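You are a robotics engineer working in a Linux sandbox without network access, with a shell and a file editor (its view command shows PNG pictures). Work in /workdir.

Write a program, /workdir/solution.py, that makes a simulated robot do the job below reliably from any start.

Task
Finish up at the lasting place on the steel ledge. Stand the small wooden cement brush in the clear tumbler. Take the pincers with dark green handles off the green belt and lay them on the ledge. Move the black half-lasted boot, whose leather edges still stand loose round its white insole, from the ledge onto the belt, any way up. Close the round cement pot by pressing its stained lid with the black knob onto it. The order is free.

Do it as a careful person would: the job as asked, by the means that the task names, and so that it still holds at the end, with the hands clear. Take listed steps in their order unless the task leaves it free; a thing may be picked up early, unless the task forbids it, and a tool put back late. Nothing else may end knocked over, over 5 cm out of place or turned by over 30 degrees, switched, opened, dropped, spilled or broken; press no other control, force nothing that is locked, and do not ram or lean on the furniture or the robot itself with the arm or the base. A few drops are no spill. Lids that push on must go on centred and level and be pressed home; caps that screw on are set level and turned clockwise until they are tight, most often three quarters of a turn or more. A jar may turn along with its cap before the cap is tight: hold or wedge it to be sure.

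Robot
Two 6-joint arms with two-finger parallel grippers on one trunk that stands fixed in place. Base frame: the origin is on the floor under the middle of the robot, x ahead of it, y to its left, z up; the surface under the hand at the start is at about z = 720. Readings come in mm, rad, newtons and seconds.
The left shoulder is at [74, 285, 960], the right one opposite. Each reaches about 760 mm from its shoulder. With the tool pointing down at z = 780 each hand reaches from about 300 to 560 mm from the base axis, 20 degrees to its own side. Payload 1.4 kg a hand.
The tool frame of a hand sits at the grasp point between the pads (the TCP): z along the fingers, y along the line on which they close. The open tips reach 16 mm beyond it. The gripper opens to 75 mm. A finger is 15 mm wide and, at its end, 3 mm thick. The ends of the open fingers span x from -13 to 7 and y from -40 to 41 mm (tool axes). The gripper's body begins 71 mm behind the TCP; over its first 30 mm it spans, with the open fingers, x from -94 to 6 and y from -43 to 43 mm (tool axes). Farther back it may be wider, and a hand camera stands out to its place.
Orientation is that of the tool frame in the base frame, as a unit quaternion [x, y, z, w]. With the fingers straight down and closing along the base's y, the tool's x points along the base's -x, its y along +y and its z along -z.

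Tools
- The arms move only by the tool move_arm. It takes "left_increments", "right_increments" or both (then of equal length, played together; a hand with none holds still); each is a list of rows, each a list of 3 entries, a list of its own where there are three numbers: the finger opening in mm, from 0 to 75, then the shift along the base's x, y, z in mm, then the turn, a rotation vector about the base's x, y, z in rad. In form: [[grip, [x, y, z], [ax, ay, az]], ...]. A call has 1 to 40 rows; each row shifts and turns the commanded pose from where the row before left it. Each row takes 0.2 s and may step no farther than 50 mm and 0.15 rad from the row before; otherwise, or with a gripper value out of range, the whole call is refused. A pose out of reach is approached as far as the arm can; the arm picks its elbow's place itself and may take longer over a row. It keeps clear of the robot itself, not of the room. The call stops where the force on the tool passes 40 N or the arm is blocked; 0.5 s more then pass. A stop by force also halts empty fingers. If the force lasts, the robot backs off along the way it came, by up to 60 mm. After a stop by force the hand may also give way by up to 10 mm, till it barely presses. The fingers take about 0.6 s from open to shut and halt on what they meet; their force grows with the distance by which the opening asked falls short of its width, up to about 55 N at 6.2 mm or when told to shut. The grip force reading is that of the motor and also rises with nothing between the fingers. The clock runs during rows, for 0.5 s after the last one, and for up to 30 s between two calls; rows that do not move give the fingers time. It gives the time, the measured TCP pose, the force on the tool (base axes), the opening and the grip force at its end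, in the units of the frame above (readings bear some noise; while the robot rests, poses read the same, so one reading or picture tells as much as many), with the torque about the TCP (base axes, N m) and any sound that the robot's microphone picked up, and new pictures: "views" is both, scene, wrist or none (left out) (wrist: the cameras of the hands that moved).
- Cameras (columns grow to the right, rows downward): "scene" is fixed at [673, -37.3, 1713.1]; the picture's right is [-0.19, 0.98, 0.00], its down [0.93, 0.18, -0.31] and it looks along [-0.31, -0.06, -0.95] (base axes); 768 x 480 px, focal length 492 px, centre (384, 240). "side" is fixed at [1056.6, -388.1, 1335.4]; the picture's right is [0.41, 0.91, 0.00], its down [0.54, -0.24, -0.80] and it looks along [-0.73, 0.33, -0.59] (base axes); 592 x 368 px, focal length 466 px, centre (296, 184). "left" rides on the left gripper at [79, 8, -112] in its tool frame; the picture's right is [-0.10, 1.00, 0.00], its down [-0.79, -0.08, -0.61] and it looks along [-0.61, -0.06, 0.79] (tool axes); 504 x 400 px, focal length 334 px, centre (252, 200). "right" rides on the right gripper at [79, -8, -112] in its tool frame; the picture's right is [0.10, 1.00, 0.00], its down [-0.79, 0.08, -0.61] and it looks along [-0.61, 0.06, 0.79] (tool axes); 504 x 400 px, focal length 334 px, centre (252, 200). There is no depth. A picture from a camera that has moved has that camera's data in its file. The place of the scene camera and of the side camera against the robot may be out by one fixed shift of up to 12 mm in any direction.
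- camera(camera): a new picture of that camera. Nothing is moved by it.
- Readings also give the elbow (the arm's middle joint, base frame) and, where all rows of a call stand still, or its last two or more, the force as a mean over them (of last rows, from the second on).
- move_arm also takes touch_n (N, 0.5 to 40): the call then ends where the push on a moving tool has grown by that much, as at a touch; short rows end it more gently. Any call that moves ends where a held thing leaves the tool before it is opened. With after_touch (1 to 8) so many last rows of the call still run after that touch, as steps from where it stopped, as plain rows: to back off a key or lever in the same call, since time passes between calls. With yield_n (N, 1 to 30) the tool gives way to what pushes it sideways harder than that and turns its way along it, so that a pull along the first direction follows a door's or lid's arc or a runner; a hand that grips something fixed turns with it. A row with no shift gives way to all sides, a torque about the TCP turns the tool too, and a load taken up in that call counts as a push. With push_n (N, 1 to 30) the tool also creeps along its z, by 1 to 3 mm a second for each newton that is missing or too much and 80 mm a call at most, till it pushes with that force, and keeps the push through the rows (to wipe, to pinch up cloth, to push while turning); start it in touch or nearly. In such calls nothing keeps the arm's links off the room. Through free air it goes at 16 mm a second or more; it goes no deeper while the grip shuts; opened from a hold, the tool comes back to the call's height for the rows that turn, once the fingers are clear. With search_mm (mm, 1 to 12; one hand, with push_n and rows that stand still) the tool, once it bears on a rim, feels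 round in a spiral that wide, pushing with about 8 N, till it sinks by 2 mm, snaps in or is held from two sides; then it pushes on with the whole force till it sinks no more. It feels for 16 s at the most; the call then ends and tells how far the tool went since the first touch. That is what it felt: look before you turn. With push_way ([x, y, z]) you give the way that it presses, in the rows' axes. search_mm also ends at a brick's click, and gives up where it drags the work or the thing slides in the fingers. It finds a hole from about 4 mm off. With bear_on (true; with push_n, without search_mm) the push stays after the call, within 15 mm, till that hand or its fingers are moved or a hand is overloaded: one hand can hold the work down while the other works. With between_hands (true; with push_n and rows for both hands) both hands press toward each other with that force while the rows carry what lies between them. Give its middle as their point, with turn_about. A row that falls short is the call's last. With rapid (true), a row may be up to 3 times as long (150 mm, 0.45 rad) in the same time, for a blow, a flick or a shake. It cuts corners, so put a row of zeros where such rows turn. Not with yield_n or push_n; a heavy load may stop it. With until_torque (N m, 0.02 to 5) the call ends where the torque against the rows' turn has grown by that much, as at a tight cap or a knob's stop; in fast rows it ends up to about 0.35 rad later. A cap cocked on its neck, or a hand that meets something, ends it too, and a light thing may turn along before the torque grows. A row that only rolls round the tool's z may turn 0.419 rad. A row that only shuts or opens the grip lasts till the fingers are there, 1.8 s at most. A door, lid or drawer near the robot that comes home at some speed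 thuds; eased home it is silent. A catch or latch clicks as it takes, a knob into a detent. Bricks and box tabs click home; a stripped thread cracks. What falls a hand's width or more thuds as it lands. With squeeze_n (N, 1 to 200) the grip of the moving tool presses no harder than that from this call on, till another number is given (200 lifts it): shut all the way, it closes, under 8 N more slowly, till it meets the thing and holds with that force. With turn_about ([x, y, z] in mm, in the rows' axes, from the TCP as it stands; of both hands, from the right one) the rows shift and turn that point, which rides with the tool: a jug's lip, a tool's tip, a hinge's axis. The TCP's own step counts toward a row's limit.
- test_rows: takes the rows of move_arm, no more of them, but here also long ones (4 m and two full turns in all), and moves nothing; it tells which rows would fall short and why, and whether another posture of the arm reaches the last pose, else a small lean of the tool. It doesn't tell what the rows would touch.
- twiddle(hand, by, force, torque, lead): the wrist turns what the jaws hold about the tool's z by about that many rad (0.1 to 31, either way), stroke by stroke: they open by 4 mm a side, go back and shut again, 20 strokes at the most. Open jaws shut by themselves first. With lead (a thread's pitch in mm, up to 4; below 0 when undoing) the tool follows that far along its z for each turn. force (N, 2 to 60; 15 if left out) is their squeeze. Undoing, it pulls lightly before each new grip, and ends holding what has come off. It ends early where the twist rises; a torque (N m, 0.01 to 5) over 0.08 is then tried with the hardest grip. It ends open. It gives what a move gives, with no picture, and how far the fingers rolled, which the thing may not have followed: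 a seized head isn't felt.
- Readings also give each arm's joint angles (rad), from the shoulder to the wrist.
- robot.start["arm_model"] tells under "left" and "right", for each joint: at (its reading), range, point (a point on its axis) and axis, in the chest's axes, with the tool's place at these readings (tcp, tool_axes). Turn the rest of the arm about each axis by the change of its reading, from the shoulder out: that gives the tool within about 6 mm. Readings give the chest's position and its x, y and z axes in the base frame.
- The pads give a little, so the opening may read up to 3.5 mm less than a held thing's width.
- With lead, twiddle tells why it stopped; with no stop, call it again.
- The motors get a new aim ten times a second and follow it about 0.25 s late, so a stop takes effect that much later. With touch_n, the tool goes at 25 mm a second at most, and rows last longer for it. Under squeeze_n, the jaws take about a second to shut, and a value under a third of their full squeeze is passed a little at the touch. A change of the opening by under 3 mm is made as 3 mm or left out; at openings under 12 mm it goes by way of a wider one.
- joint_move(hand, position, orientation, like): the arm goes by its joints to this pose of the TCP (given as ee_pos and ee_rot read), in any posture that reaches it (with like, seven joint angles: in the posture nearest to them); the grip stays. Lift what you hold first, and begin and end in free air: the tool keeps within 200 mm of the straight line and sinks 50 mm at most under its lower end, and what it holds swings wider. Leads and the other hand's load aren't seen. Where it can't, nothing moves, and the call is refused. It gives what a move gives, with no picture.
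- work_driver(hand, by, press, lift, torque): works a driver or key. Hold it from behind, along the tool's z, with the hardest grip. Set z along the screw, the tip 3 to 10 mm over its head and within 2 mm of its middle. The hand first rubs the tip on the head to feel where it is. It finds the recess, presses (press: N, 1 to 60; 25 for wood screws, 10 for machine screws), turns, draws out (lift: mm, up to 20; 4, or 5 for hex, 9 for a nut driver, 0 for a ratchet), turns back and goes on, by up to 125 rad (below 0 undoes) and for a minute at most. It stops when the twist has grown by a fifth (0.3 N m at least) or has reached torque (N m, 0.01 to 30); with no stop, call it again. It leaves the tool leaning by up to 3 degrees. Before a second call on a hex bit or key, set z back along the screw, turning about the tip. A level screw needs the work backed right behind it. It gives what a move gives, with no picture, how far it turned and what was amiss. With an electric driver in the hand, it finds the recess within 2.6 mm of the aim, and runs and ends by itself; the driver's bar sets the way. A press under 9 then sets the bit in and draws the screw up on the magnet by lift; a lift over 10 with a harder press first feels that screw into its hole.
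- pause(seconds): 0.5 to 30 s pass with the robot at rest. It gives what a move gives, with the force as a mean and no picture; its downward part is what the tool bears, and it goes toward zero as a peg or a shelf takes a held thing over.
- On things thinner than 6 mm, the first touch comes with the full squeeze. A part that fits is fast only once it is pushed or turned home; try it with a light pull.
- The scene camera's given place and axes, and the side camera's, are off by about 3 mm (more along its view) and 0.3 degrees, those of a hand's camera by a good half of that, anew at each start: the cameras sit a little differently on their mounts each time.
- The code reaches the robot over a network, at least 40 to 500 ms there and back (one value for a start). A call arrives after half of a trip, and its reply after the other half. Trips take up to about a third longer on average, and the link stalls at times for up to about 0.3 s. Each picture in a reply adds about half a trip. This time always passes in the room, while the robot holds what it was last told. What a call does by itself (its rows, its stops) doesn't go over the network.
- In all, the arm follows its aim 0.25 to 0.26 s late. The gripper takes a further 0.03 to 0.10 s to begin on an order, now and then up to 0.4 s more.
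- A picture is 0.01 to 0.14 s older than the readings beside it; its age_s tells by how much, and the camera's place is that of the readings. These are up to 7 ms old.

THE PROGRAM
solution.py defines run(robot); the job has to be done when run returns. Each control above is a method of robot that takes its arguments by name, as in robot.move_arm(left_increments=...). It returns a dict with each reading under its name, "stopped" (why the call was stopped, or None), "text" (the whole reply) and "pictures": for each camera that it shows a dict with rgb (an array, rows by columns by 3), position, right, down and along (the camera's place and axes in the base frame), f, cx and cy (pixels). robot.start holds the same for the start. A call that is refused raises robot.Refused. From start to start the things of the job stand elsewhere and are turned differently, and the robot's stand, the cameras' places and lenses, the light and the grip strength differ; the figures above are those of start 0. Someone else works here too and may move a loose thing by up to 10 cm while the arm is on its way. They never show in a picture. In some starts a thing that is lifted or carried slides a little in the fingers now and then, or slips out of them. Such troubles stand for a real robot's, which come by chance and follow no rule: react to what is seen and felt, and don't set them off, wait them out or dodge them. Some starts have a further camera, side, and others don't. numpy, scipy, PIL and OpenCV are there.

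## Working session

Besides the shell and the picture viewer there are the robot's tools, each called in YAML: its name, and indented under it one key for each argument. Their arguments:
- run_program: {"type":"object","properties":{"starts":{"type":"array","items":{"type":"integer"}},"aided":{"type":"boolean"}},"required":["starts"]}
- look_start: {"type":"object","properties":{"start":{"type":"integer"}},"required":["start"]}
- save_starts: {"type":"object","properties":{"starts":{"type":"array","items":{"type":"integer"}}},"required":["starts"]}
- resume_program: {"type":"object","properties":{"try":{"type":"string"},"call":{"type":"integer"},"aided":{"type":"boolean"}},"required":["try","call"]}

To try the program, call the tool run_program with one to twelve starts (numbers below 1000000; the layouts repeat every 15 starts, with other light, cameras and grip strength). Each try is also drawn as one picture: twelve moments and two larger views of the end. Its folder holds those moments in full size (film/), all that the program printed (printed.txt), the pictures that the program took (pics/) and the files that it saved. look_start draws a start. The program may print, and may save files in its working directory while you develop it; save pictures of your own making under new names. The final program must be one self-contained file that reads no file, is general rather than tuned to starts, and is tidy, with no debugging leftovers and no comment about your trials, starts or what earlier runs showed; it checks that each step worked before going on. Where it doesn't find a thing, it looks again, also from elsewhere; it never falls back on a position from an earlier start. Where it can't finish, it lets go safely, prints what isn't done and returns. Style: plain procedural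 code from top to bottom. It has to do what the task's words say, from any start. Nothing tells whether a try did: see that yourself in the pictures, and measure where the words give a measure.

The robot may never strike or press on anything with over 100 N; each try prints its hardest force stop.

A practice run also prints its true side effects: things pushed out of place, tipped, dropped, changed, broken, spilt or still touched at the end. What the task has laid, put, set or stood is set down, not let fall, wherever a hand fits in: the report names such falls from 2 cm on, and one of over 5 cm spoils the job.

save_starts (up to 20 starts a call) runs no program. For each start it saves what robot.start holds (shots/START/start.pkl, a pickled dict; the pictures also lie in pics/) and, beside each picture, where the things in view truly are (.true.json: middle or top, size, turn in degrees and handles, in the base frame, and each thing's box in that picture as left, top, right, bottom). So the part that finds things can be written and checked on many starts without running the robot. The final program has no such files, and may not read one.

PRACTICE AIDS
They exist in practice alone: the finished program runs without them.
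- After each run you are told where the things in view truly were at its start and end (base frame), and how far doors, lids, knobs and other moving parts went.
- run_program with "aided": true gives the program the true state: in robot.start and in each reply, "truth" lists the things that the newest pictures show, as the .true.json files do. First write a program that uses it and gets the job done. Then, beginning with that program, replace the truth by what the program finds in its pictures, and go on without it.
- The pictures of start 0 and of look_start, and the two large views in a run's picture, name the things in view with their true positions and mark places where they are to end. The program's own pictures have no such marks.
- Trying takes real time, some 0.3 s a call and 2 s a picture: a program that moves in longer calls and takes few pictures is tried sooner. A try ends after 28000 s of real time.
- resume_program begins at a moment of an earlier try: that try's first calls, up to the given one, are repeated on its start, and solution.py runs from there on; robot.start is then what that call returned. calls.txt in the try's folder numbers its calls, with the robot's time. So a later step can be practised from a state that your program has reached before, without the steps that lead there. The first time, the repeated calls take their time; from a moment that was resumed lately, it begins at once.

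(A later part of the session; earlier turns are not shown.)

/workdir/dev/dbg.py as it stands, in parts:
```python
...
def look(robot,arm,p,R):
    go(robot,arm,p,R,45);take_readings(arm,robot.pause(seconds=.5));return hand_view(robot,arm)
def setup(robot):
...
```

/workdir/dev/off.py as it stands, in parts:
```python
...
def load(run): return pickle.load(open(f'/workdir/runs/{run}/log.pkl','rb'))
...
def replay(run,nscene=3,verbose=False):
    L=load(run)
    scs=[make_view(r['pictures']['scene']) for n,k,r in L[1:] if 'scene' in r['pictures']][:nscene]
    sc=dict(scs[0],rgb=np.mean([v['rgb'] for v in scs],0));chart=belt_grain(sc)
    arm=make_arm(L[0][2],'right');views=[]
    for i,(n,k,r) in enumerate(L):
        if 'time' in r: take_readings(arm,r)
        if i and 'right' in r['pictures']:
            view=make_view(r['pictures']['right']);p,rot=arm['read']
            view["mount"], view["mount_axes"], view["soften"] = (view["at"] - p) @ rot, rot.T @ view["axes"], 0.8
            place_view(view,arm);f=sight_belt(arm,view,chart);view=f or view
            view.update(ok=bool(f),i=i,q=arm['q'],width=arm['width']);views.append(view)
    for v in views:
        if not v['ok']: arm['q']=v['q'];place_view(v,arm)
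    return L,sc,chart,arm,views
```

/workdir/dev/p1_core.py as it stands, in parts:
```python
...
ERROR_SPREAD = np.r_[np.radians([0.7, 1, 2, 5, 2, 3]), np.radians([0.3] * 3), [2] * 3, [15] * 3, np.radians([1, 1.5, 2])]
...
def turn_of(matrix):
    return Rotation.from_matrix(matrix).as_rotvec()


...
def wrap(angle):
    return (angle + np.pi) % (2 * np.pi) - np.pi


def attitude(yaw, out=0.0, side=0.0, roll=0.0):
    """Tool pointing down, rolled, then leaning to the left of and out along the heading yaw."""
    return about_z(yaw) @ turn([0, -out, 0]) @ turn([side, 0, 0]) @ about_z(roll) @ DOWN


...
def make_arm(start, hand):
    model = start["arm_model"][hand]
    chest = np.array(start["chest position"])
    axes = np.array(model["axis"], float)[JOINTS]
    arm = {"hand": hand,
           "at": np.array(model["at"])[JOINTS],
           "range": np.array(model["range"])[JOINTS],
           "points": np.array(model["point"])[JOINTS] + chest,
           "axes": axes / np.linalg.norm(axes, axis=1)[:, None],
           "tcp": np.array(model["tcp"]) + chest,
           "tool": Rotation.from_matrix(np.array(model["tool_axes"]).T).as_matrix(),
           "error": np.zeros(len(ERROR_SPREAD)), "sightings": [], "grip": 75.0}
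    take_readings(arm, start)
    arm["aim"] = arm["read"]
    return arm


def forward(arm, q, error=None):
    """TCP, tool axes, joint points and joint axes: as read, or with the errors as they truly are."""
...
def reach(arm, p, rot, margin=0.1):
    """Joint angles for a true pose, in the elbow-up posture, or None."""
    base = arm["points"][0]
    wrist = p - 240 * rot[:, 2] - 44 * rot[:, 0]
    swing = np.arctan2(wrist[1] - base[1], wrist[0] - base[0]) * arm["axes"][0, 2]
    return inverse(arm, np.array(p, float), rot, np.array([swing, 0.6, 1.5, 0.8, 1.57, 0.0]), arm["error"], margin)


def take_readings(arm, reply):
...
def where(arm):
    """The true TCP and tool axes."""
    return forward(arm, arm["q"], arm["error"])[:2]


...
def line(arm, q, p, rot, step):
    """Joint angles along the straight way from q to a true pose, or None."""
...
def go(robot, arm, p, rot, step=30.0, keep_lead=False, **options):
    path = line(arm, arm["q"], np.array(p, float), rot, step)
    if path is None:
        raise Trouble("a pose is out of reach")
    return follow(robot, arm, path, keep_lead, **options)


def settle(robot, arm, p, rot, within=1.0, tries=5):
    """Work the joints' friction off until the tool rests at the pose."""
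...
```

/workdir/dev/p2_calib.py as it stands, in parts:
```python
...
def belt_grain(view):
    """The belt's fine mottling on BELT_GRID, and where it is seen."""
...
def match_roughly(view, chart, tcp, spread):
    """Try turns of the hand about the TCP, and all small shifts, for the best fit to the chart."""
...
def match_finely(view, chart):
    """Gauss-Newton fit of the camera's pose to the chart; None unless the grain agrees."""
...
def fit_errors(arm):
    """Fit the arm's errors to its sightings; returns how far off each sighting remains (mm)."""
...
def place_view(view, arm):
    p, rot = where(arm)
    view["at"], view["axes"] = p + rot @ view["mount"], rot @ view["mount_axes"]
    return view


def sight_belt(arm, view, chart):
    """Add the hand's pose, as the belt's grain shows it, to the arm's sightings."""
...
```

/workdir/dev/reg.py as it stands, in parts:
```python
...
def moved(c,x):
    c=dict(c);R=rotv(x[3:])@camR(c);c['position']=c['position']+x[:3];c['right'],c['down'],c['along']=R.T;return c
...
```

View /tmp/m0.png

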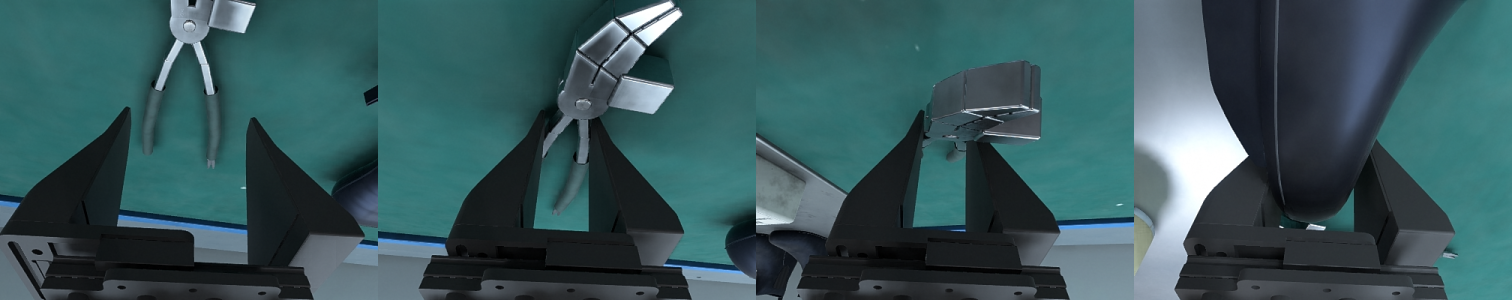

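```bash
cd /workdir/dev; cat > /tmp/v.py <<'E'
exec(open('/workdir/dev/off.py').read())
L=load('008_start0');arm=make_arm(L[0][2],'right')
for i in (65,66):
    take_readings(arm,L[i][2]);print(forward(arm,arm['q'])[2].round(0).tolist(),arm['read'][0])
for s in range(15):
    T={}
    for f in glob.glob(f'/workdir/shots/{s}/pics/*.true.json'):
        for t in json.load(open(f))['things']: T[t['name']]=t
    lid=np.array(T['cement pot lid']['centre'][:2]);sh=lid-[510,-400]
    g=lambda n:(np.array(T[n].get('centre',T[n].get('top'))[:2])-sh).astype(int).tolist() if n in T else None
    c=np.array(T['lasting pincers']['centre']);yaw=np.radians(T['lasting pincers']['yaw']);c[2]=716
    rad=np.arctan2(c[1]+300,c[0]-60);best=None
    for t in np.radians(np.arange(0,50,5)):
        for flip in(0,np.pi):
            for sg in(1,-1):
                for d in np.radians([0,10,-10,20,-20]):
                  for side in np.radians([0,4,-4]):
                    R=attitude(yaw+.17+flip+d,sg*t,side)
                    if sg<0 and t>np.radians(30): continue
                    cost=np.degrees(t+abs(d)+2*abs(side))
                    if (best is None or cost<best[0]) and all(reach(arm,c-16*R[:,2]+[0,0,h],R) is not None for h in(0,50)): best=(cost,np.degrees([sg*t,d,side]).round().tolist())
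    print(s,'shift',sh,'pot',g('cement pot'),'tum',g('tumbler'),'pin',g('lasting pincers'),'r',int(np.hypot(c[0]-60,c[1]+300)),'off radial',int(np.degrees(wrap(yaw+.17-rad))),best and best[1])
E
time python /tmp/v.py
```

```text
Traceback (most recent call last):
  File "/tmp/v.py", line 4, in <module>
    take_readings(arm,L[i][2]);print(forward(arm,arm['q'])[2].round(0).tolist(),arm['read'][0])
    ~~~~~~~~~~~~~^^^^^^^^^^^^^
  File "/workdir/dev/p1_core.py", line 111, in take_readings
    arm["read"] = (np.array(reply[hand + "_ee_pos"]), Rotation.from_quat(reply[hand + "_ee_rot"]).as_matrix())
                            ~~~~~^^^^^^^^^^^^^^^^^^
KeyError: 'right_ee_pos'

real	0m0.436s
user	0m0.562s
sys	0m0.044s
```

```bash
cd /workdir/dev; sed -i 's/for i in (65,66):/for i in (64,66):/' /tmp/v.py; time python /tmp/v.py
```

```text
[[60.0, -300.0, 919.0], [67.0, -281.0, 960.0], [106.0, -177.0, 1200.0], [177.0, 10.0, 1046.0], [205.0, 86.0, 1025.0], [206.0, 85.0, 972.0]] [230.4 148.3 851.6]
[[60.0, -300.0, 919.0], [67.0, -281.0, 960.0], [106.0, -177.0, 1200.0], [177.0, 10.0, 1046.0], [205.0, 86.0, 1025.0], [206.0, 85.0, 972.0]] [230.4 148.3 851.6]
0 shift [0. 0.] pot [279, -411] tum [245, 147] pin [604, -134] r 568 off radial 175 [20.0, 0.0, 0.0]
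1 shift [0. 0.] pot [360, -407] tum [232, 25] pin [583, -114] r 555 off radial -31 [20.0, 0.0, 0.0]
2 shift [0. 0.] pot [292, -403] tum [351, 8] pin [691, -161] r 646 off radial -147 [45.0, 0.0, 0.0]
3 shift [0. 0.] pot [330, -379] tum [233, 29] pin [600, -210] r 547 off radial 110 [-5.0, 0.0, 0.0]
4 shift [ 50. -50.] pot [338, -471] tum [339, 95] pin [568, -175] r 563 off radial -108 [-5.0, 0.0, 4.0]
5 shift [50. 50.] pot [302, -391] tum [360, 65] pin [535, -181] r 551 off radial -89 [0.0, -10.0, 4.0]
6 shift [50.  0.] pot [303, -392] tum [235, 201] pin [567, -220] r 562 off radial 93 [-10.0, 10.0, -4.0]
7 shift [0. 0.] pot [334, -503] tum [361, 114] pin [582, -103] r 557 off radial 137 [20.0, 0.0, 0.0]
8 shift [0. 0.] pot [259, -432] tum [259, 94] pin [648, -157] r 605 off radial 162 [30.0, 0.0, 0.0]
9 shift [0. 0.] pot [240, -410] tum [304, 24] pin [596, -134] r 561 off radial -51 [-10.0, -10.0, 0.0]
10 shift [-50.   0.] pot [302, -406] tum [329, 20] pin [595, -136] r 511 off radial -176 [10.0, 0.0, 0.0]
11 shift [  0. -50.] pot [296, -415] tum [328, 88] pin [597, -77] r 564 off radial 159 [20.0, 0.0, 0.0]
12 shift [50. 50.] pot [246, -445] tum [265, 170] pin [552, -162] r 573 off radial 91 [-10.0, 20.0, -4.0]
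13 shift [  0. -50.] pot [309, -394] tum [260, 159] pin [652, -65] r 620 off radial 171 [35.0, 0.0, 0.0]
14 shift [  0. -50.] pot [361, -445] tum [365, 125] pin [551, -112] r 510 off radial 157 [10.0, 0.0, 0.0]
real	0m4.578s
user	0m4.671s
sys	0m0.068s
```

```bash
cd /workdir/dev
cat > exp8.py <<'E'
def body(robot):
    arm,chart=setup(robot);n=''
    for p,a in [([600,-330,880],(0,.8,0,1.4)),([560,-330,820],(0,.4,0,1.2)),([590,-300,890],(0,.7)),([600,-300,880],(0,.8,0,-1.4)),([520,-60,900],(.6,.8,0,-1.4)),([380,40,920],(1.0,.75,0,-1.4)),([400,-100,900],(.6,.2,0,-1.0))]:
        try: n+='+' if sight_belt(arm,look(robot,arm,p,attitude(*a)),chart) else '-'
        except Trouble: n+='x'
    print(n,fit_errors(arm));T=dict(robot.T);off=arm['error'][12:15]*[1,1,0]
    def hov(name,d,z,opts,w=75):
        c=np.array([*T[name]['centre'][:2],z])+off+[*d,0];rad=np.arctan2(c[1]+300,c[0]-60)
        for f in opts:
            R=f(rad)
            if reach(arm,c,R) is not None and line(arm,arm['q'],c,R,45):
                arm['grip']=w;sight_belt(arm,look(robot,arm,c,R),chart);return
        print('no',name)
    outs=[lambda r,o=o:attitude(r,o) for o in np.arange(0,1.2,.1)]
    hov('tumbler',(0,0),900,outs)
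    y=np.radians(T['lasting pincers']['yaw'])+.17
    go(robot,arm,[450,-200,920],attitude(.2,.3))
    for z in(830,780): hov('lasting pincers',(0,0),z,[lambda r,o=o,f=f,s=s:attitude(y+f,o,s) for s in(0,.2,-.2,.4,-.4) for o in(0,.2,-.2,.4,.6,.8) for f in(0,np.pi)])
    go(robot,arm,[420,-300,920],attitude(0,.1))
    for z in(900,850): hov('half-lasted boot',(-60,-79),z,[lambda r:attitude(0,0,0,-np.pi/2)])
    go(robot,arm,[380,-330,920],attitude(0,.05))
    for z in(900,850): hov('cement pot',(0,0),z,outs,45)
    for z in(860,800): hov('cement pot lid',(0,0),z,outs,45)
    for z in(850,790): hov('cement brush',(0,-50),z,[lambda r:attitude(-np.pi/2,-.44)],30)
E
cat p1_core.py p2_calib.py dbg.py exp8.py > ../solution.py
```

```text
(no output)
```

run_program:
  starts: [6,7,9,12,13,17]
  aided: true

```text
start 6: the program ran to its end; ended at 112 s after 73 calls; force stops 0; side effects: none; picture: runs/010_start6/film.png
truly, at the start (base frame, mm): cement brush middle [507.0, -310.0, 720.0], turned 0.0 degrees; tea glass top [285.0, 201.0, 732.0], turned 166.0 degrees; lasting pincers middle [617.0, -220.0, 724.0], turned 92.0 degrees; steel ledge top [357.0, 350.0, 720.0], turned 0.0 degrees; half-lasted boot middle [380.0, -181.0, 755.0], turned -89.0 degrees; cement pot middle [353.0, -392.0, 751.0], turned 99.0 degrees; outer heel margin of the first open boot middle [296.0, -130.0, 790.0], turned to 72.0 degrees (shut 0.0, open 125.0); outer ball margin of the first open boot middle [297.0, -203.0, 799.0], turned to 72.0 degrees (shut 0.0, open 125.0); inner heel margin of the first open boot middle [291.0, -135.0, 730.0], turned to 72.0 degrees (shut 0.0, open 125.0); tumbler middle [285.0, 201.0, 766.0], turned 166.0 degrees; inner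 ball margin of the first open boot middle [291.0, -209.0, 731.0], turned to 72.0 degrees (shut 0.0, open 125.0); lasted boot middle [566.0, 116.0, 749.0], turned 84.0 degrees; cement pot lid middle [560.0, -400.0, 733.0], turned 0.0 degrees
truly, at the end (base frame, mm): cement brush middle [507.0, -310.0, 720.0], turned 0.0 degrees; tea glass top [285.0, 201.0, 732.0], turned 166.0 degrees; lasting pincers middle [617.0, -220.0, 724.0], turned 92.0 degrees; steel ledge top [357.0, 350.0, 720.0], turned 0.0 degrees; half-lasted boot middle [380.0, -181.0, 755.0], turned -89.0 degrees; cement pot middle [353.0, -392.0, 751.0], turned 99.0 degrees; cement pot lid middle [560.0, -400.0, 733.0], turned 0.0 degrees; green pincer handle middle [642.0, -226.0, 724.0], turned to 12.9 degrees (shut 0.0, open 32.0); outer ball margin of the first open boot middle [297.0, -203.0, 799.0], turned to 72.0 degrees (shut 0.0, open 125.0); inner ball margin of the first open boot middle [291.0, -209.0, 731.0], turned to 72.0 degrees (shut 0.0, open 125.0); outer heel margin of the first open boot middle [296.0, -130.0, 790.0], turned to 72.0 degrees (shut 0.0, open 125.0); inner heel margin of the first open boot middle [291.0, -135.0, 730.0], turned to 72.0 degrees (shut 0.0, open 125.0); flask cap middle [202.0, 722.0, 636.0], turned 0.0 degrees; belt direction switch middle [664.0, -726.0, 792.0], turned to -40.0 degrees (shut -40.0, open 40.0)
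truly, parts that move: outer heel margin of the first open boot turns from 0 (shut) to 125 (open) degrees: 72 at the start, 72 to 72 on the way, 72 at the end; outer ball margin of the first open boot turns from 0 (shut) to 125 (open) degrees: 72 at the start, 72 to 72 on the way, 72 at the end; inner heel margin of the first open boot turns from 0 (shut) to 125 (open) degrees: 72 at the start, 72 to 72 on the way, 72 at the end; inner ball margin of the first open boot turns from 0 (shut) to 125 (open) degrees: 72 at the start, 72 to 72 on the way, 72 at the end; green pincer handle turns from 0 (shut) to 32 (open) degrees: 12.9 at the start, 12.9 to 12.9 on the way, 12.9 at the end; belt direction switch turns from -40 (shut) to 40 (open) degrees: -40 at the start, -40 to -40 on the way, -40 at the end; start button slides from 0 (shut) to 4 (open) mm: -0 at the start, -0 to -0 on the way, -0 at the end; stop button slides from 0 (shut) to 4 (open) mm: -0 at the start, -0 to -0 on the way, -0 at the end
++-++-+ [3.8 3.  6.  2.  1.2 2.  6.9 2.4 2.7]
no cement brush

start 7: the program crashed; ended at 6 s after 2 calls; force stops 0; side effects: none; picture: runs/010_start7/film.png
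truly, at the start (base frame, mm): cement brush middle [457.0, -310.0, 720.0], turned 0.0 degrees; tea glass top [361.0, 114.0, 732.0], turned 83.0 degrees; lasting pincers middle [582.0, -103.0, 724.0], turned 148.0 degrees; steel ledge top [307.0, 350.0, 720.0], turned 0.0 degrees; half-lasted boot middle [330.0, -181.0, 755.0], turned -89.0 degrees; cement pot middle [334.0, -503.0, 751.0], turned 179.0 degrees; outer heel margin of the first open boot middle [246.0, -130.0, 790.0], turned to 72.0 degrees (shut 0.0, open 125.0); outer ball margin of the first open boot middle [247.0, -203.0, 799.0], turned to 72.0 degrees (shut 0.0, open 125.0); tumbler middle [361.0, 114.0, 766.0], turned 83.0 degrees; inner heel margin of the first open boot middle [241.0, -135.0, 730.0], turned to 72.0 degrees (shut 0.0, open 125.0); inner ball margin of the first open boot middle [241.0, -209.0, 731.0], turned to 72.0 degrees (shut 0.0, open 125.0); lasted boot middle [516.0, 116.0, 749.0], turned 84.0 degrees; cement pot lid middle [510.0, -400.0, 733.0], turned 0.0 degrees; green pincer handle middle [601.0, -85.0, 724.0], turned to 12.9 degrees (shut 0.0, open 32.0)
truly, at the end (base frame, mm): cement brush middle [457.0, -310.0, 720.0], turned 0.0 degrees; tea glass top [361.0, 114.0, 732.0], turned 83.0 degrees; lasting pincers middle [582.0, -103.0, 724.0], turned 148.0 degrees; steel ledge top [307.0, 350.0, 720.0], turned 0.0 degrees; half-lasted boot middle [330.0, -181.0, 755.0], turned -89.0 degrees; cement pot middle [334.0, -503.0, 751.0], turned 179.0 degrees; outer ball margin of the first open boot middle [247.0, -203.0, 799.0], turned to 72.0 degrees (shut 0.0, open 125.0); outer heel margin of the first open boot middle [246.0, -130.0, 790.0], turned to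 72.0 degrees (shut 0.0, open 125.0); inner ball margin of the first open boot middle [241.0, -209.0, 731.0], turned to 72.0 degrees (shut 0.0, open 125.0); inner heel margin of the first open boot middle [241.0, -135.0, 730.0], turned to 72.0 degrees (shut 0.0, open 125.0); cement pot lid middle [510.0, -400.0, 733.0], turned 0.0 degrees; lasted boot middle [526.0, 446.0, 779.0], turned -19.0 degrees; lasted boot middle [543.0, 638.0, 779.0], turned 2.0 degrees
truly, parts that move: outer heel margin of the first open boot turns from 0 (shut) to 125 (open) degrees: 72 at the start, 72 to 72 on the way, 72 at the end; outer ball margin of the first open boot turns from 0 (shut) to 125 (open) degrees: 72 at the start, 72 to 72 on the way, 72 at the end; inner heel margin of the first open boot turns from 0 (shut) to 125 (open) degrees: 72 at the start, 72 to 72 on the way, 72 at the end; inner ball margin of the first open boot turns from 0 (shut) to 125 (open) degrees: 72 at the start, 72 to 72 on the way, 72 at the end; green pincer handle turns from 0 (shut) to 32 (open) degrees: 12.9 at the start, 12.9 to 12.9 on the way, 12.9 at the end
Traceback (most recent call last):
  File "solution.py", line 405, in run
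    try: body(robot)
         ~~~~^^^^^^^
  File "solution.py", line 408, in body
    arm,chart=setup(robot);n=''
              ~~~~~^^^^^^^
  File "solution.py", line 389, in setup
    go(robot,arm,[200,-560,980],attitude(-1.0),45)
    ~~^^^^^^^^^^^^^^^^^^^^^^^^^^^^^^^^^^^^^^^^^^^^
  File "solution.py", line 174, in go
    raise Trouble("a pose is out of reach")
<run_path>.Trouble: a pose is out of reach

start 9: the program ran to its end; ended at 112 s after 76 calls; force stops 0; side effects: none; picture: runs/010_start9/film.png
truly, at the start (base frame, mm): cement brush middle [457.0, -310.0, 720.0], turned 0.0 degrees; tea glass top [304.0, 24.0, 732.0], turned 110.0 degrees; lasting pincers middle [596.0, -134.0, 724.0], turned -44.0 degrees; steel ledge top [307.0, 350.0, 720.0], turned 0.0 degrees; half-lasted boot middle [330.0, -181.0, 755.0], turned -89.0 degrees; cement pot middle [240.0, -410.0, 751.0], turned -39.0 degrees; tumbler middle [304.0, 24.0, 766.0], turned 110.0 degrees; outer heel margin of the first open boot middle [246.0, -130.0, 790.0], turned to 72.0 degrees (shut 0.0, open 125.0); outer ball margin of the first open boot middle [247.0, -203.0, 799.0], turned to 72.0 degrees (shut 0.0, open 125.0); inner heel margin of the first open boot middle [241.0, -135.0, 730.0], turned to 72.0 degrees (shut 0.0, open 125.0); lasted boot middle [516.0, 116.0, 749.0], turned 84.0 degrees; inner ball margin of the first open boot middle [241.0, -209.0, 731.0], turned to 72.0 degrees (shut 0.0, open 125.0); cement pot lid middle [510.0, -400.0, 733.0], turned 0.0 degrees; green pincer handle middle [574.0, -147.0, 724.0], turned to 12.9 degrees (shut 0.0, open 32.0)
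truly, at the end (base frame, mm): cement brush middle [457.0, -310.0, 720.0], turned 0.0 degrees; tea glass top [304.0, 24.0, 732.0], turned 110.0 degrees; lasting pincers middle [596.0, -134.0, 724.0], turned -44.0 degrees; steel ledge top [307.0, 350.0, 720.0], turned 0.0 degrees; half-lasted boot middle [330.0, -181.0, 755.0], turned -89.0 degrees; cement pot middle [240.0, -410.0, 751.0], turned -39.0 degrees; cement pot lid middle [510.0, -400.0, 733.0], turned 0.0 degrees; green pincer handle middle [574.0, -147.0, 724.0], turned to 12.9 degrees (shut 0.0, open 32.0); outer ball margin of the first open boot middle [247.0, -203.0, 799.0], turned to 72.0 degrees (shut 0.0, open 125.0); inner ball margin of the first open boot middle [241.0, -209.0, 731.0], turned to 72.0 degrees (shut 0.0, open 125.0); outer heel margin of the first open boot middle [246.0, -130.0, 790.0], turned to 72.0 degrees (shut 0.0, open 125.0); inner heel margin of the first open boot middle [241.0, -135.0, 730.0], turned to 72.0 degrees (shut 0.0, open 125.0); start button middle [551.0, -717.0, 788.0], slid to -0.0 (shut 0.0, open 4.0); belt direction switch middle [614.0, -726.0, 792.0], turned to -40.0 degrees (shut -40.0, open 40.0); tumbler middle [304.0, 24.0, 766.0], turned 110.0 degrees; lasted boot middle [526.0, 446.0, 779.0], turned -19.0 degrees
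truly, parts that move: outer heel margin of the first open boot turns from 0 (shut) to 125 (open) degrees: 72 at the start, 72 to 72 on the way, 72 at the end; outer ball margin of the first open boot turns from 0 (shut) to 125 (open) degrees: 72 at the start, 72 to 72 on the way, 72 at the end; inner heel margin of the first open boot turns from 0 (shut) to 125 (open) degrees: 72 at the start, 72 to 72 on the way, 72 at the end; inner ball margin of the first open boot turns from 0 (shut) to 125 (open) degrees: 72 at the start, 72 to 72 on the way, 72 at the end; green pincer handle turns from 0 (shut) to 32 (open) degrees: 12.9 at the start, 12.9 to 12.9 on the way, 12.9 at the end; start button slides from 0 (shut) to 4 (open) mm: -0 at the start, -0 to -0 on the way, -0 at the end; belt direction switch turns from -40 (shut) to 40 (open) degrees: -40 at the start, -40 to -40 on the way, -40 at the end; stop button slides from 0 (shut) to 4 (open) mm: -0 at the start, -0 to -0 on the way, -0 at the end
++--+++ [ 2.3  2.7 18.3  2.1  1.5  1.6  1.   4.7  3.4]

start 12: the program ran to its end; ended at 107 s after 70 calls; force stops 0; side effects: none; picture: runs/010_start12/film.png
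truly, at the start (base frame, mm): cement brush middle [507.0, -260.0, 720.0], turned 0.0 degrees; tea glass top [315.0, 220.0, 732.0], turned 62.0 degrees; lasting pincers middle [602.0, -112.0, 724.0], turned 101.0 degrees; steel ledge top [357.0, 400.0, 720.0], turned 0.0 degrees; half-lasted boot middle [380.0, -131.0, 755.0], turned -89.0 degrees; cement pot middle [296.0, -395.0, 751.0], turned -103.0 degrees; outer heel margin of the first open boot middle [296.0, -80.0, 790.0], turned to 72.0 degrees (shut 0.0, open 125.0); outer ball margin of the first open boot middle [297.0, -153.0, 799.0], turned to 72.0 degrees (shut 0.0, open 125.0); tumbler middle [315.0, 220.0, 766.0], turned 62.0 degrees; inner heel margin of the first open boot middle [291.0, -85.0, 730.0], turned to 72.0 degrees (shut 0.0, open 125.0); inner ball margin of the first open boot middle [291.0, -159.0, 731.0], turned to 72.0 degrees (shut 0.0, open 125.0); lasted boot middle [566.0, 166.0, 749.0], turned 84.0 degrees; cement pot lid middle [560.0, -350.0, 733.0], turned 0.0 degrees
truly, at the end (base frame, mm): cement brush middle [507.0, -260.0, 720.0], turned 0.0 degrees; tea glass top [315.0, 220.0, 732.0], turned 62.0 degrees; lasting pincers middle [602.0, -112.0, 724.0], turned 101.0 degrees; steel ledge top [357.0, 400.0, 720.0], turned 0.0 degrees; half-lasted boot middle [380.0, -131.0, 755.0], turned -89.0 degrees; cement pot middle [296.0, -395.0, 751.0], turned -103.0 degrees; cement pot lid middle [560.0, -350.0, 733.0], turned 0.0 degrees; green pincer handle middle [628.0, -114.0, 724.0], turned to 12.9 degrees (shut 0.0, open 32.0); outer ball margin of the first open boot middle [297.0, -153.0, 799.0], turned to 72.0 degrees (shut 0.0, open 125.0); inner ball margin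 of the first open boot middle [291.0, -159.0, 731.0], turned to 72.0 degrees (shut 0.0, open 125.0); outer heel margin of the first open boot middle [296.0, -80.0, 790.0], turned to 72.0 degrees (shut 0.0, open 125.0); inner heel margin of the first open boot middle [291.0, -85.0, 730.0], turned to 72.0 degrees (shut 0.0, open 125.0); tumbler middle [315.0, 220.0, 766.0], turned 62.0 degrees; lasted boot middle [576.0, 496.0, 779.0], turned -19.0 degrees
truly, parts that move: outer heel margin of the first open boot turns from 0 (shut) to 125 (open) degrees: 72 at the start, 72 to 72 on the way, 72 at the end; outer ball margin of the first open boot turns from 0 (shut) to 125 (open) degrees: 72 at the start, 72 to 72 on the way, 72 at the end; inner heel margin of the first open boot turns from 0 (shut) to 125 (open) degrees: 72 at the start, 72 to 72 on the way, 72 at the end; inner ball margin of the first open boot turns from 0 (shut) to 125 (open) degrees: 72 at the start, 72 to 72 on the way, 72 at the end; green pincer handle turns from 0 (shut) to 32 (open) degrees: 12.9 at the start, 12.9 to 12.9 on the way, 12.9 at the end; start button slides from 0 (shut) to 4 (open) mm: -0 at the start, -0 to -0 on the way, -0 at the end; belt direction switch turns from -40 (shut) to 40 (open) degrees: -40 at the start, -40 to -40 on the way, -40 at the end; stop button slides from 0 (shut) to 4 (open) mm: -0 at the start, -0 to -0 on the way, -0 at the end
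+++++-+ [1.8 4.1 3.2 2.3 1.2 0.9 1.4 1.9 3.  2.6]
no cement brush
no cement brush

start 13: the program ran to its end; ended at 109 s after 76 calls; force stops 0; side effects: none; picture: runs/010_start13/film.png
truly, at the start (base frame, mm): cement brush middle [457.0, -360.0, 720.0], turned 0.0 degrees; tea glass top [260.0, 109.0, 732.0], turned 24.0 degrees; lasting pincers middle [652.0, -115.0, 724.0], turned 179.0 degrees; steel ledge top [307.0, 300.0, 720.0], turned 0.0 degrees; half-lasted boot middle [330.0, -231.0, 755.0], turned -89.0 degrees; cement pot middle [309.0, -444.0, 751.0], turned -92.0 degrees; tumbler middle [260.0, 109.0, 766.0], turned 24.0 degrees; outer ball margin of the first open boot middle [247.0, -253.0, 799.0], turned to 72.0 degrees (shut 0.0, open 125.0); outer heel margin of the first open boot middle [246.0, -180.0, 790.0], turned to 72.0 degrees (shut 0.0, open 125.0); lasted boot middle [516.0, 66.0, 749.0], turned 84.0 degrees; inner heel margin of the first open boot middle [241.0, -185.0, 730.0], turned to 72.0 degrees (shut 0.0, open 125.0); cement pot lid middle [510.0, -450.0, 733.0], turned 0.0 degrees
truly, at the end (base frame, mm): cement brush middle [457.0, -360.0, 720.0], turned 0.0 degrees; tea glass top [260.0, 109.0, 732.0], turned 24.0 degrees; lasting pincers middle [690.0, -161.0, 724.0], turned -173.0 degrees; steel ledge top [307.0, 300.0, 720.0], turned 0.0 degrees; half-lasted boot middle [330.0, -231.0, 755.0], turned -89.0 degrees; cement pot middle [309.0, -444.0, 751.0], turned -92.0 degrees; cement pot lid middle [510.0, -450.0, 733.0], turned 0.0 degrees; outer ball margin of the first open boot middle [247.0, -253.0, 799.0], turned to 72.0 degrees (shut 0.0, open 125.0); outer heel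 margin of the first open boot middle [246.0, -180.0, 790.0], turned to 72.0 degrees (shut 0.0, open 125.0); inner heel margin of the first open boot middle [241.0, -185.0, 730.0], turned to 72.0 degrees (shut 0.0, open 125.0); flask cap middle [152.0, 672.0, 636.0], turned 0.0 degrees; start button middle [551.0, -767.0, 788.0], slid to -0.0 (shut 0.0, open 4.0); green pincer handle middle [694.0, -135.0, 724.0], turned to 12.9 degrees (shut 0.0, open 32.0); belt direction switch middle [614.0, -776.0, 792.0], turned to -40.0 degrees (shut -40.0, open 40.0); lasted boot middle [543.0, 588.0, 779.0], turned 2.0 degrees; lasted boot middle [526.0, 396.0, 779.0], turned -19.0 degrees
truly, parts that move: outer ball margin of the first open boot turns from 0 (shut) to 125 (open) degrees: 72 at the start, 72 to 72 on the way, 72 at the end; outer heel margin of the first open boot turns from 0 (shut) to 125 (open) degrees: 72 at the start, 72 to 72 on the way, 72 at the end; inner heel margin of the first open boot turns from 0 (shut) to 125 (open) degrees: 72 at the start, 72 to 72 on the way, 72 at the end; green pincer handle turns from 0 (shut) to 32 (open) degrees: 12.9 at the start, 12.9 to 12.9 on the way, 12.9 at the end; start button slides from 0 (shut) to 4 (open) mm: -0 at the start, -0 to -0 on the way, -0 at the end; belt direction switch turns from -40 (shut) to 40 (open) degrees: -40 at the start, -40 to -40 on the way, -40 at the end; stop button slides from 0 (shut) to 4 (open) mm: -0 at the start, -0 to -0 on the way, -0 at the end
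+++++-+ [2.3 8.4 4.  1.8 1.8 2.3 2.2 2.1 3.2 3.4]

start 17: the program ran to its end; ended at 133 s after 76 calls; force stops 0; side effects: none; picture: runs/010_start17/film.png
truly, at the start (base frame, mm): cement brush middle [457.0, -310.0, 720.0], turned 0.0 degrees; tea glass top [351.0, 8.0, 732.0], turned -12.0 degrees; lasting pincers middle [691.0, -161.0, 724.0], turned -145.0 degrees; steel ledge top [307.0, 350.0, 720.0], turned 0.0 degrees; half-lasted boot middle [330.0, -181.0, 755.0], turned -89.0 degrees; cement pot middle [292.0, -403.0, 751.0], turned -164.0 degrees; tumbler middle [351.0, 8.0, 766.0], turned -12.0 degrees; outer heel margin of the first open boot middle [246.0, -130.0, 790.0], turned to 72.0 degrees (shut 0.0, open 125.0); outer ball margin of the first open boot middle [247.0, -203.0, 799.0], turned to 72.0 degrees (shut 0.0, open 125.0); inner heel margin of the first open boot middle [241.0, -135.0, 730.0], turned to 72.0 degrees (shut 0.0, open 125.0); lasted boot middle [516.0, 116.0, 749.0], turned 84.0 degrees; cement pot lid middle [510.0, -400.0, 733.0], turned 0.0 degrees
truly, at the end (base frame, mm): cement brush middle [457.0, -310.0, 720.0], turned 0.0 degrees; tea glass top [351.0, 8.0, 732.0], turned -12.0 degrees; lasting pincers middle [691.0, -161.0, 724.0], turned -145.0 degrees; steel ledge top [307.0, 350.0, 720.0], turned 0.0 degrees; half-lasted boot middle [330.0, -181.0, 755.0], turned -89.0 degrees; cement pot middle [292.0, -403.0, 751.0], turned -164.0 degrees; cement pot lid middle [510.0, -400.0, 733.0], turned 0.0 degrees; outer ball margin of the first open boot middle [247.0, -203.0, 799.0], turned to 72.0 degrees (shut 0.0, open 125.0); outer heel margin of the first open boot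 middle [246.0, -130.0, 790.0], turned to 72.0 degrees (shut 0.0, open 125.0); green pincer handle middle [682.0, -137.0, 724.0], turned to 12.9 degrees (shut 0.0, open 32.0); inner heel margin of the first open boot middle [241.0, -135.0, 730.0], turned to 72.0 degrees (shut 0.0, open 125.0); start button middle [551.0, -717.0, 788.0], slid to -0.0 (shut 0.0, open 4.0); tumbler middle [351.0, 8.0, 766.0], turned -12.0 degrees; flask cap middle [152.0, 722.0, 636.0], turned 0.0 degrees; belt direction switch middle [614.0, -726.0, 792.0], turned to -40.0 degrees (shut -40.0, open 40.0); lasted boot middle [526.0, 446.0, 779.0], turned -19.0 degrees
truly, parts that move: outer heel margin of the first open boot turns from 0 (shut) to 125 (open) degrees: 72 at the start, 72 to 72 on the way, 72 at the end; outer ball margin of the first open boot turns from 0 (shut) to 125 (open) degrees: 72 at the start, 72 to 72 on the way, 72 at the end; inner heel margin of the first open boot turns from 0 (shut) to 125 (open) degrees: 72 at the start, 72 to 72 on the way, 72 at the end; start button slides from 0 (shut) to 4 (open) mm: -0 at the start, -0 to -0 on the way, -0 at the end; green pincer handle turns from 0 (shut) to 32 (open) degrees: 12.9 at the start, 12.9 to 12.9 on the way, 12.9 at the end; belt direction switch turns from -40 (shut) to 40 (open) degrees: -40 at the start, -40 to -40 on the way, -40 at the end; stop button slides from 0 (shut) to 4 (open) mm: -0 at the start, -0 to -0 on the way, -0 at the end
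+++++++ [2.6 4.6 4.6 2.3 1.2 1.5 1.8 2.5 2.2 4.  3.2]
```

```bash
cd /workdir/dev
cat > /tmp/v.py <<'E'
exec(open('/workdir/dev/off.py').read())
D={}
for s in (6,9,12,13,17):
    L,sc,chart,arm,views=replay(f'010_start{s}')
    # second pass with the final model as prior
    S=[]
    for v in views:
        arm['q']=v['q'];place_view(v,arm);f=match_roughly(v,chart,where(arm)[0],0.0);f=f and match_finely(f,chart)
        if f:
            g,seen=belt_grain(f);both=(seen*chart[1])>0
            rot=f['axes']@v['mount_axes'].T;S.append((v['q'],f['at']-rot@v['mount'],rot,v['i'],both.sum(),np.corrcoef(g[both],chart[0][both])[0,1]))
    arm['sightings']=[x[:3] for x in S];fit_errors(arm);D[s]=(arm,S)
    print(s,np.degrees(arm['error'][:9]).round(1),arm['error'][9:15],np.degrees(arm['error'][15:]).round(1))
    if s in(9,13):
      for q,p,R,i,n,cc in S:
        pm,Rm=forward(arm,q,arm['error'])[:2];print('  ',i,p.round(),p-pm,np.degrees(turn_of(R@Rm.T)).round(1),n,round(cc,2))
pickle.dump(D,open('/tmp/sight.pkl','wb'))
E
time python /tmp/v.py
```

```text
6 [ 0.2 -1.4 -1.   4.6  1.2 -0.5  0.  -0.2  0. ] [-1.7 -1.4  1.4 15.1 -5.1 -9.5] [1.3 0.1 0. ]
9 [ 0.2 -0.8  0.6  1.   0.2  1.1  0.1 -0.   0. ] [ 0.8 -0.5  2.8 -1.5 -3.1  1.9] [0.4 0.3 0.6]
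   10 [ 406. -333.  930.] [-0.3 -0.3  0.7] [ 0.3 -0.3 -0.2] 19732 0.73
   13 [ 469. -203.  902.] [-0.  -0.6  1.1] [-0.5 -0.4 -0.3] 16155 0.65
   16 [ 450. -416.  885.] [ 9.4 -0.4  3.9] [ 1.8  2.8 -0.2] 3550 0.84
   19 [ 425. -284.  897.] [-0.4 -1.1  0.9] [ 0.1  0.  -0.2] 24083 0.63
   22 [ 600. -325.  887.] [-0.1  1.8  1.7] [0.  0.1 0.1] 26230 0.72
   25 [ 558. -327.  822.] [-1.2  1.8  1. ] [-0.  -0.2  0. ] 19573 0.56
   34 [521. -60. 897.] [ 0.2 -0.2  0.1] [-0.3 -0.1 -0.3] 21993 0.75
   37 [379.  45. 912.] [-1.1  2.7 -2.8] [-1.  -0.5 -0.1] 16987 0.64
   40 [ 396. -100.  899.] [-0.6  1.  -2.3] [-0.3 -0.5  0.2] 22926 0.73
   43 [298.  14. 885.] [ -2.1  -3.8 -16.1] [-0.4 -2.3  1.5] 4193 0.45
   47 [ 593. -139.  834.] [ 1.  -0.3  0.7] [-0.1  0.1 -0.2] 10764 0.77
   50 [ 590. -135.  778.] [-0.4  1.2 -0.8] [-0.2 -0.1  0. ] 10277 0.69
   61 [ 236. -411.  898.] [-0.7  0.7  0.2] [ 0.6 -0.3 -0. ] 7724 0.75
   67 [ 503. -408.  863.] [ 0.4 -3.4 -0.3] [ 1.   0.1 -0.3] 9275 0.61
   70 [ 509. -408.  807.] [ 1.6 -3.9 -0.3] [1.6 0.7 0. ] 7000 0.66
   73 [ 451. -360.  842.] [ 0.1  0.9 -1.3] [-0.1 -0.6 -0.3] 6242 0.75
   76 [ 455. -363.  795.] [1.2 0.3 0.1] [ 0.3  0.1 -0.5] 4325 0.67
12 [ 0.2 -1.8  2.2 -4.8 -0.4  0.8 -0.1 -0.1  0. ] [  0.5  -0.7  -0.9 -11.   -8.9   6.2] [ 1.2 -0.6  0.5]
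13 [-0.1 -0.6  0.5 -1.1 -1.5 -2.7 -0.1  0.  -0. ] [-2.2 -0.7  2.  -0.8  7.1 -1.8] [0.3 0.4 0.4]
   10 [ 421. -321.  926.] [-0.6  0.5 -0.5] [-0.2 -0.2 -0.3] 41658 0.68
   13 [ 472. -204.  909.] [ 1.6 -4.1  5.4] [-0.8  1.1 -0.3] 12979 0.51
   16 [ 435. -422.  880.] [0.  0.3 1.6] [ 0.5 -0.   0.2] 15930 0.88
   19 [ 431. -282.  897.] [ 0.6 -1.1 -0.3] [-0.1 -0.1 -0.3] 46952 0.67
   22 [ 597. -324.  882.] [-0.8  2.8 -0.7] [-0.  -0.2 -0.1] 27343 0.73
   25 [ 557. -328.  821.] [-1.3  2.9 -0.7] [-0.2 -0.2 -0.1] 27484 0.67
   28 [ 590. -299.  881.] [ 1.1  0.2 -0.7] [ 0.1 -0.1  0.1] 32766 0.76
   31 [ 601. -298.  876.] [ 0.4 -0.3  1.8] [0.1 0.2 0.2] 31968 0.8
   34 [520. -59. 898.] [-0.2  0.8  2.1] [-0.5  0.2 -0.3] 21656 0.7
   40 [396. -98. 899.] [-1.2 -0.4 -2.1] [-0.6 -0.3  0.2] 25977 0.67
   47 [ 655. -117.  834.] [ 0.4 -3.9 -0.4] [-0.  -0.1  0.2] 17212 0.78
   61 [ 309. -439.  900.] [ 0.9 -0.2 -0.3] [ 0.3 -0.2  0.1] 20369 0.76
   64 [ 311. -441.  853.] [ 1.  -0.7 -0.4] [ 0.4 -0.2  0.3] 16008 0.73
   67 [ 508. -447.  865.] [-1.1 -0.3  0.1] [ 0.2  0.  -0.2] 30265 0.83
   70 [ 508. -446.  803.] [-1.1 -0.4 -0. ] [ 0.2 -0.  -0.2] 17111 0.82
   73 [ 455. -402.  843.] [-0.   0.7 -1. ] [-0.  -0.1  0.2] 10165 0.83
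   76 [ 459. -403.  796.] [0.2 1.6 0.1] [-0.1 -0.2  0.1] 6617 0.77
17 [ 0.1 -0.7  0.5  0.1  1.1 -2.9  0.  -0.2 -0. ] [-0.9 -0.6  0.7 -9.3  8.9 -0.3] [0.2 0.4 1.3]
real	0m31.016s
user	0m32.433s
sys	0m0.588s
```

```bash
cd /workdir/dev; cat > /tmp/v.py <<'E'
exec(open('/workdir/dev/off.py').read())
D=pickle.load(open('/tmp/sight.pkl','rb'))
def torques(arm,q,com):
    p,R,P,A=forward(arm,q);ms=[(1.0,(P[1]+P[2])/2,1),(1.2,(P[2]+P[3])/2,2),(.4,P[4],3),(.35,P[5],4),(.9,p+R@com,5)]
    return np.array([sum(m*np.cross(c-P[j],[0,0,-9.8e-3])@A[j] for m,c,k in ms if k>=j) for j in range(6)])
data=[]
for s,(arm,S) in D.items():
    L=load(f'010_start{s}');Q={}
    for i,(n,k,r) in enumerate(L):
        if 'time' in r: take_readings(arm,r);Q[i]=arm['q']
    rows=[]
    for q,p,R,i,n,cc in S:
        if n<7000: continue
        prev=Q[max(j for j in Q if j<i-2)];rows.append((q,p,R,np.tanh((q-prev)/.02)))
    data.append((arm,rows))
def ev(name,feat,sp):
    out=[];pars=[]
    for arm,rows in data:
        F=[feat(arm,q,d) for q,p,R,d in rows];spread=np.r_[ERROR_SPREAD[:15],sp]
        def res(x,idx):
            e=x*spread;o=[]
            for i in idx:
                q,p,R,d=rows[i];pm,Rm=forward(arm,q+F[i]@e[15:],np.r_[e[:15],0,0,0])[:2];o.append(np.r_[p-pm,250*turn_of(R@Rm.T)])
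            return np.array(o)
        n=len(rows);x0=np.zeros(len(spread));r0=res(x0,range(n))
        x=least_squares(lambda x:np.r_[x,res(x,range(n)).ravel()],x0,loss='soft_l1',f_scale=2,ftol=1e-3).x;pars.append(np.degrees(x*spread)[15:])
        r=res(x,range(n));J=np.stack([(res(x+1e-3*e,range(n))-r)/1e-3 for e in np.eye(len(x))],-1)
        for i in range(n):
            k=[j for j in range(n) if j!=i];A=np.r_[np.eye(len(x)),J[k].reshape(-1,len(x))];b=-np.r_[x,r[k].ravel()];out.append(r[i]+J[i]@np.linalg.lstsq(A,b,rcond=None)[0])
    out=np.abs(out);print(name,'loo rms',np.sqrt((out**2).mean(0)).round(2),'med',np.median(out,0).round(2));print(np.array(pars).round(2).tolist()[:3])
def old(arm,q,d):
    lev=np.array([.66,.63,.35])*np.sin(np.cumsum(q[1:4])-[0,.24,0]);F=np.zeros((6,3));F[1:4]=np.diag(np.cumsum(lev[::-1])[::-1]);return F
r=np.radians
ev('old',old,r([1,1.5,2]))
for com in([-20,0,-130],[-44,0,-130],[0,0,-130]):
  ev(f'torque{com}',lambda a,q,d:np.diag(torques(a,q,np.array(com)))[:,1:],r([.2,.3,.6,.8,.8]))
com=np.array([-30,0,-130])
ev('torque+play',lambda a,q,d:np.c_[np.diag(torques(a,q,com))[:,1:],np.diag(np.tanh(torques(a,q,com)/.1))[:,3:]],r([.2,.3,.6,.8,.8,.4,.4,.4]))
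ev('torque+dir',lambda a,q,d:np.c_[np.diag(torques(a,q,com))[:,1:],np.diag(d)],r([.2,.3,.6,.8,.8]+[.3]*6))
E
time python /tmp/v.py
```

```text
old loo rms [1.9 1.8 2.7 2.4 1.9 1.1] med [1.2 1.1 1.3 1.4 1.  0.9]
[[1.38, -0.91, -0.19], [0.24, 0.29, 0.49], [1.25, -0.56, 0.53]]
torque[-20, 0, -130] loo rms [2.  1.7 2.7 2.3 1.9 1.1] med [1.  1.1 1.2 1.4 0.9 0.9]
[[0.12, 0.02, 0.09, 1.37, 0.67], [0.02, 0.09, 0.22, 1.09, 0.33], [0.12, 0.06, 0.21, 1.77, -0.07]]
torque[-44, 0, -130] loo rms [1.9 1.7 2.7 2.3 1.9 1.1] med [1.2 1.1 1.2 1.3 1.  0.9]
[[0.11, 0.01, 0.03, 2.42, 0.0], [0.02, 0.1, 0.17, 0.84, 0.0], [0.11, 0.1, 0.15, 1.48, 0.0]]
torque[0, 0, -130] loo rms [2.  1.7 2.7 2.3 1.8 1.1] med [1.  1.2 1.3 1.3 1.  0.9]
[[0.12, 0.06, 0.06, 0.69, 0.62], [0.02, 0.07, 0.23, 0.96, 0.27], [0.12, 0.04, 0.2, 1.26, -0.08]]
torque+play loo rms [2.  1.7 2.7 2.2 1.8 1.1] med [1.  1.1 1.2 1.3 1.  0.9]
[[0.12, 0.01, 0.15, 0.29, 0.11, 0.22, 0.46, 0.28], [0.02, 0.11, 0.24, 0.12, 0.06, 0.02, 0.27, 0.13], [0.11, 0.09, 0.27, 0.2, 0.02, -0.04, 0.48, -0.04]]
torque+dir loo rms [2.  1.7 2.9 2.4 1.9 0.9] med [0.9 0.8 1.4 1.4 1.  0.5]
[[0.1, 0.15, -0.02, 1.54, 0.66, -0.08, 0.02, 0.06, 0.15, -0.13, 0.01], [0.03, 0.12, 0.16, 0.8, 0.39, -0.12, -0.06, 0.03, 0.02, -0.06, 0.08], [0.11, 0.09, 0.2, 1.55, -0.01, -0.09, 0.02, -0.01, -0.06, -0.06, 0.01]]
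real	0m14.757s
user	0m14.863s
sys	0m0.060s
```

```bash
cd /workdir/dev; cat > /tmp/v.py <<'E'
exec(open('/workdir/dev/off.py').read())
D=pickle.load(open('/tmp/sight.pkl','rb'))
for s,(arm,S) in D.items():
    L=load(f'010_start{s}');cam=np.array(L[0][2]['pictures']['scene']['position']);nad=np.r_[cam[:2],716]
    rows=[x for x in S if x[4]>7000]
    for use,bz,sz in((rows,15,1e-3),(rows,2,8),(rows,15,8),([r for r in rows if r[3] in(10,19,22,25,28,31,34)],2,8)):
        spread=np.r_[ERROR_SPREAD,sz];spread[14]=bz
        def res(x,rows):
            e=x*spread;o=[]
            for q,p,R,*_ in rows:
                pm,Rm=forward(arm,q,e[:18])[:2];c=p+R@[79,-8,-113];c=c+(c-nad)*e[18]/(cam[2]-716);o.append(np.r_[c-R@[79,-8,-113]-pm,250*turn_of(R@Rm.T)])
            return np.array(o)
        f=least_squares(lambda x:np.r_[x,res(x,use).ravel()],np.zeros(19),loss='soft_l1',f_scale=2,ftol=1e-4);e=f.x*spread
        a=dict(arm,error=np.zeros(18));z=[forward(arm,reach(a,np.array(p),R),e[:18])[0][2]-p[2] for p,R in(([460,-360,735.],attitude(-1.57,-.44)),([600,-130,735.],attitude(.2,.35)),([280,-410,805.],attitude(-.3,.1)),([280,150,875.],attitude(1.3,.9)))]
        print(s,len(use),'cost',round(f.cost,1),'camz',e[18].round(1),'base',e[12:15],'z at work',np.array(z),'rms',np.sqrt((res(f.x,rows)**2).mean(0)))
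E
time python /tmp/v.py
```

```text
6 15 cost 102.5 camz 0.0 base [ 12.9  -5.1 -11. ] z at work [ -7.7 -13.3  -4.1 -15.6] rms [2.2 0.7 2.1 1.9 1.8 1.2]
6 15 cost 100.8 camz 9.5 base [11.1 -6.9 -1.8] z at work [ -4.4 -11.9  -0.4 -13.1] rms [2.1 0.8 2.1 1.9 1.9 1.2]
6 15 cost 99.4 camz 7.4 base [11.5 -6.5 -6.9] z at work [ -5.6 -12.1  -1.8 -14. ] rms [2.1 0.8 2.1 1.9 1.8 1.2]
6 6 cost 16.6 camz 0.1 base [16. -3. -1.] z at work [ -5.1 -10.1  -3.7 -14.9] rms [3.6 1.1 2.  2.1 2.3 1.2]
9 12 cost 45.3 camz -0.0 base [-3.  -0.3  3.4] z at work [ 0.3 -4.  -0.5 -6.3] rms [0.9 1.4 1.1 2.1 0.9 0.6]
9 12 cost 42.1 camz -6.5 base [-1.9 -0.2  0. ] z at work [-1.9 -5.1 -2.5 -7.4] rms [1.  1.1 1.1 2.  0.9 0.6]
9 12 cost 42.1 camz -6.5 base [-1.9 -0.2  0.1] z at work [-1.9 -5.1 -2.4 -7.4] rms [1.  1.1 1.1 2.  0.9 0.6]
9 5 cost 4.3 camz -1.2 base [-5.4  0.1 -0. ] z at work [-1.3 -2.8 -1.3 -5.5] rms [1.4 1.3 1.5 2.  1.  0.5]
12 15 cost 92.1 camz -0.0 base [-11.   -8.9   6.2] z at work [ 2.5  2.7  4.4 12.6] rms [1.7 1.4 3.1 2.1 1.  1. ]
12 15 cost 92.5 camz -5.1 base [-11.5  -7.    1.3] z at work [ 1.   2.2  2.6 11.4] rms [1.6 1.3 3.2 2.1 1.  1. ]
12 15 cost 91.7 camz -3.5 base [-11.3  -7.6   5. ] z at work [ 1.8  2.3  3.6 12. ] rms [1.6 1.4 3.1 2.1 1.  1. ]
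12 7 cost 11.2 camz 5.8 base [-11.9 -10.3   0.4] z at work [ 4.4  7.4  3.9 12.6] rms [2.2 1.5 4.5 2.1 1.1 1. ]
13 16 cost 72.2 camz 0.0 base [-1.   7.  -3.1] z at work [-2.9 -4.  -4.5 -0.8] rms [0.9 1.8 1.7 1.5 1.5 0.9]
13 16 cost 71.5 camz 3.1 base [-2.3  5.7 -0.5] z at work [-1.9 -3.4 -3.4  0. ] rms [0.9 1.7 1.7 1.5 1.5 0.9]
13 16 cost 71.4 camz 2.8 base [-2.1  5.9 -1.5] z at work [-2.1 -3.4 -3.7 -0.1] rms [0.9 1.7 1.7 1.5 1.5 0.9]
13 7 cost 14.3 camz 2.6 base [-4.6  4.4 -0. ] z at work [-4.  -4.2 -3.8  0.8] rms [1.3 2.2 1.8 1.8 1.6 1. ]
17 17 cost 98.9 camz 0.0 base [-9.   8.5 -0.4] z at work [-1.  -0.2 -0.  -2.2] rms [0.7 1.1 3.3 2.2 2.1 1. ]
17 17 cost 98.1 camz 3.5 base [-10.5   7.9   0.3] z at work [-0.5  0.3  0.6 -1.7] rms [0.7 1.  3.3 2.2 2.1 1. ]
17 17 cost 98.1 camz 3.7 base [-10.6   7.9   0.9] z at work [-0.4  0.3  0.7 -1.6] rms [0.7 1.  3.2 2.2 2.1 1. ]
17 7 cost 12.1 camz 2.9 base [-10.4   7.5   0.3] z at work [ 0.3  0.3  2.1 -0.9] rms [0.7 1.  3.6 2.1 2.5 1. ]
real	0m6.724s
user	0m6.820s
sys	0m0.060s
```

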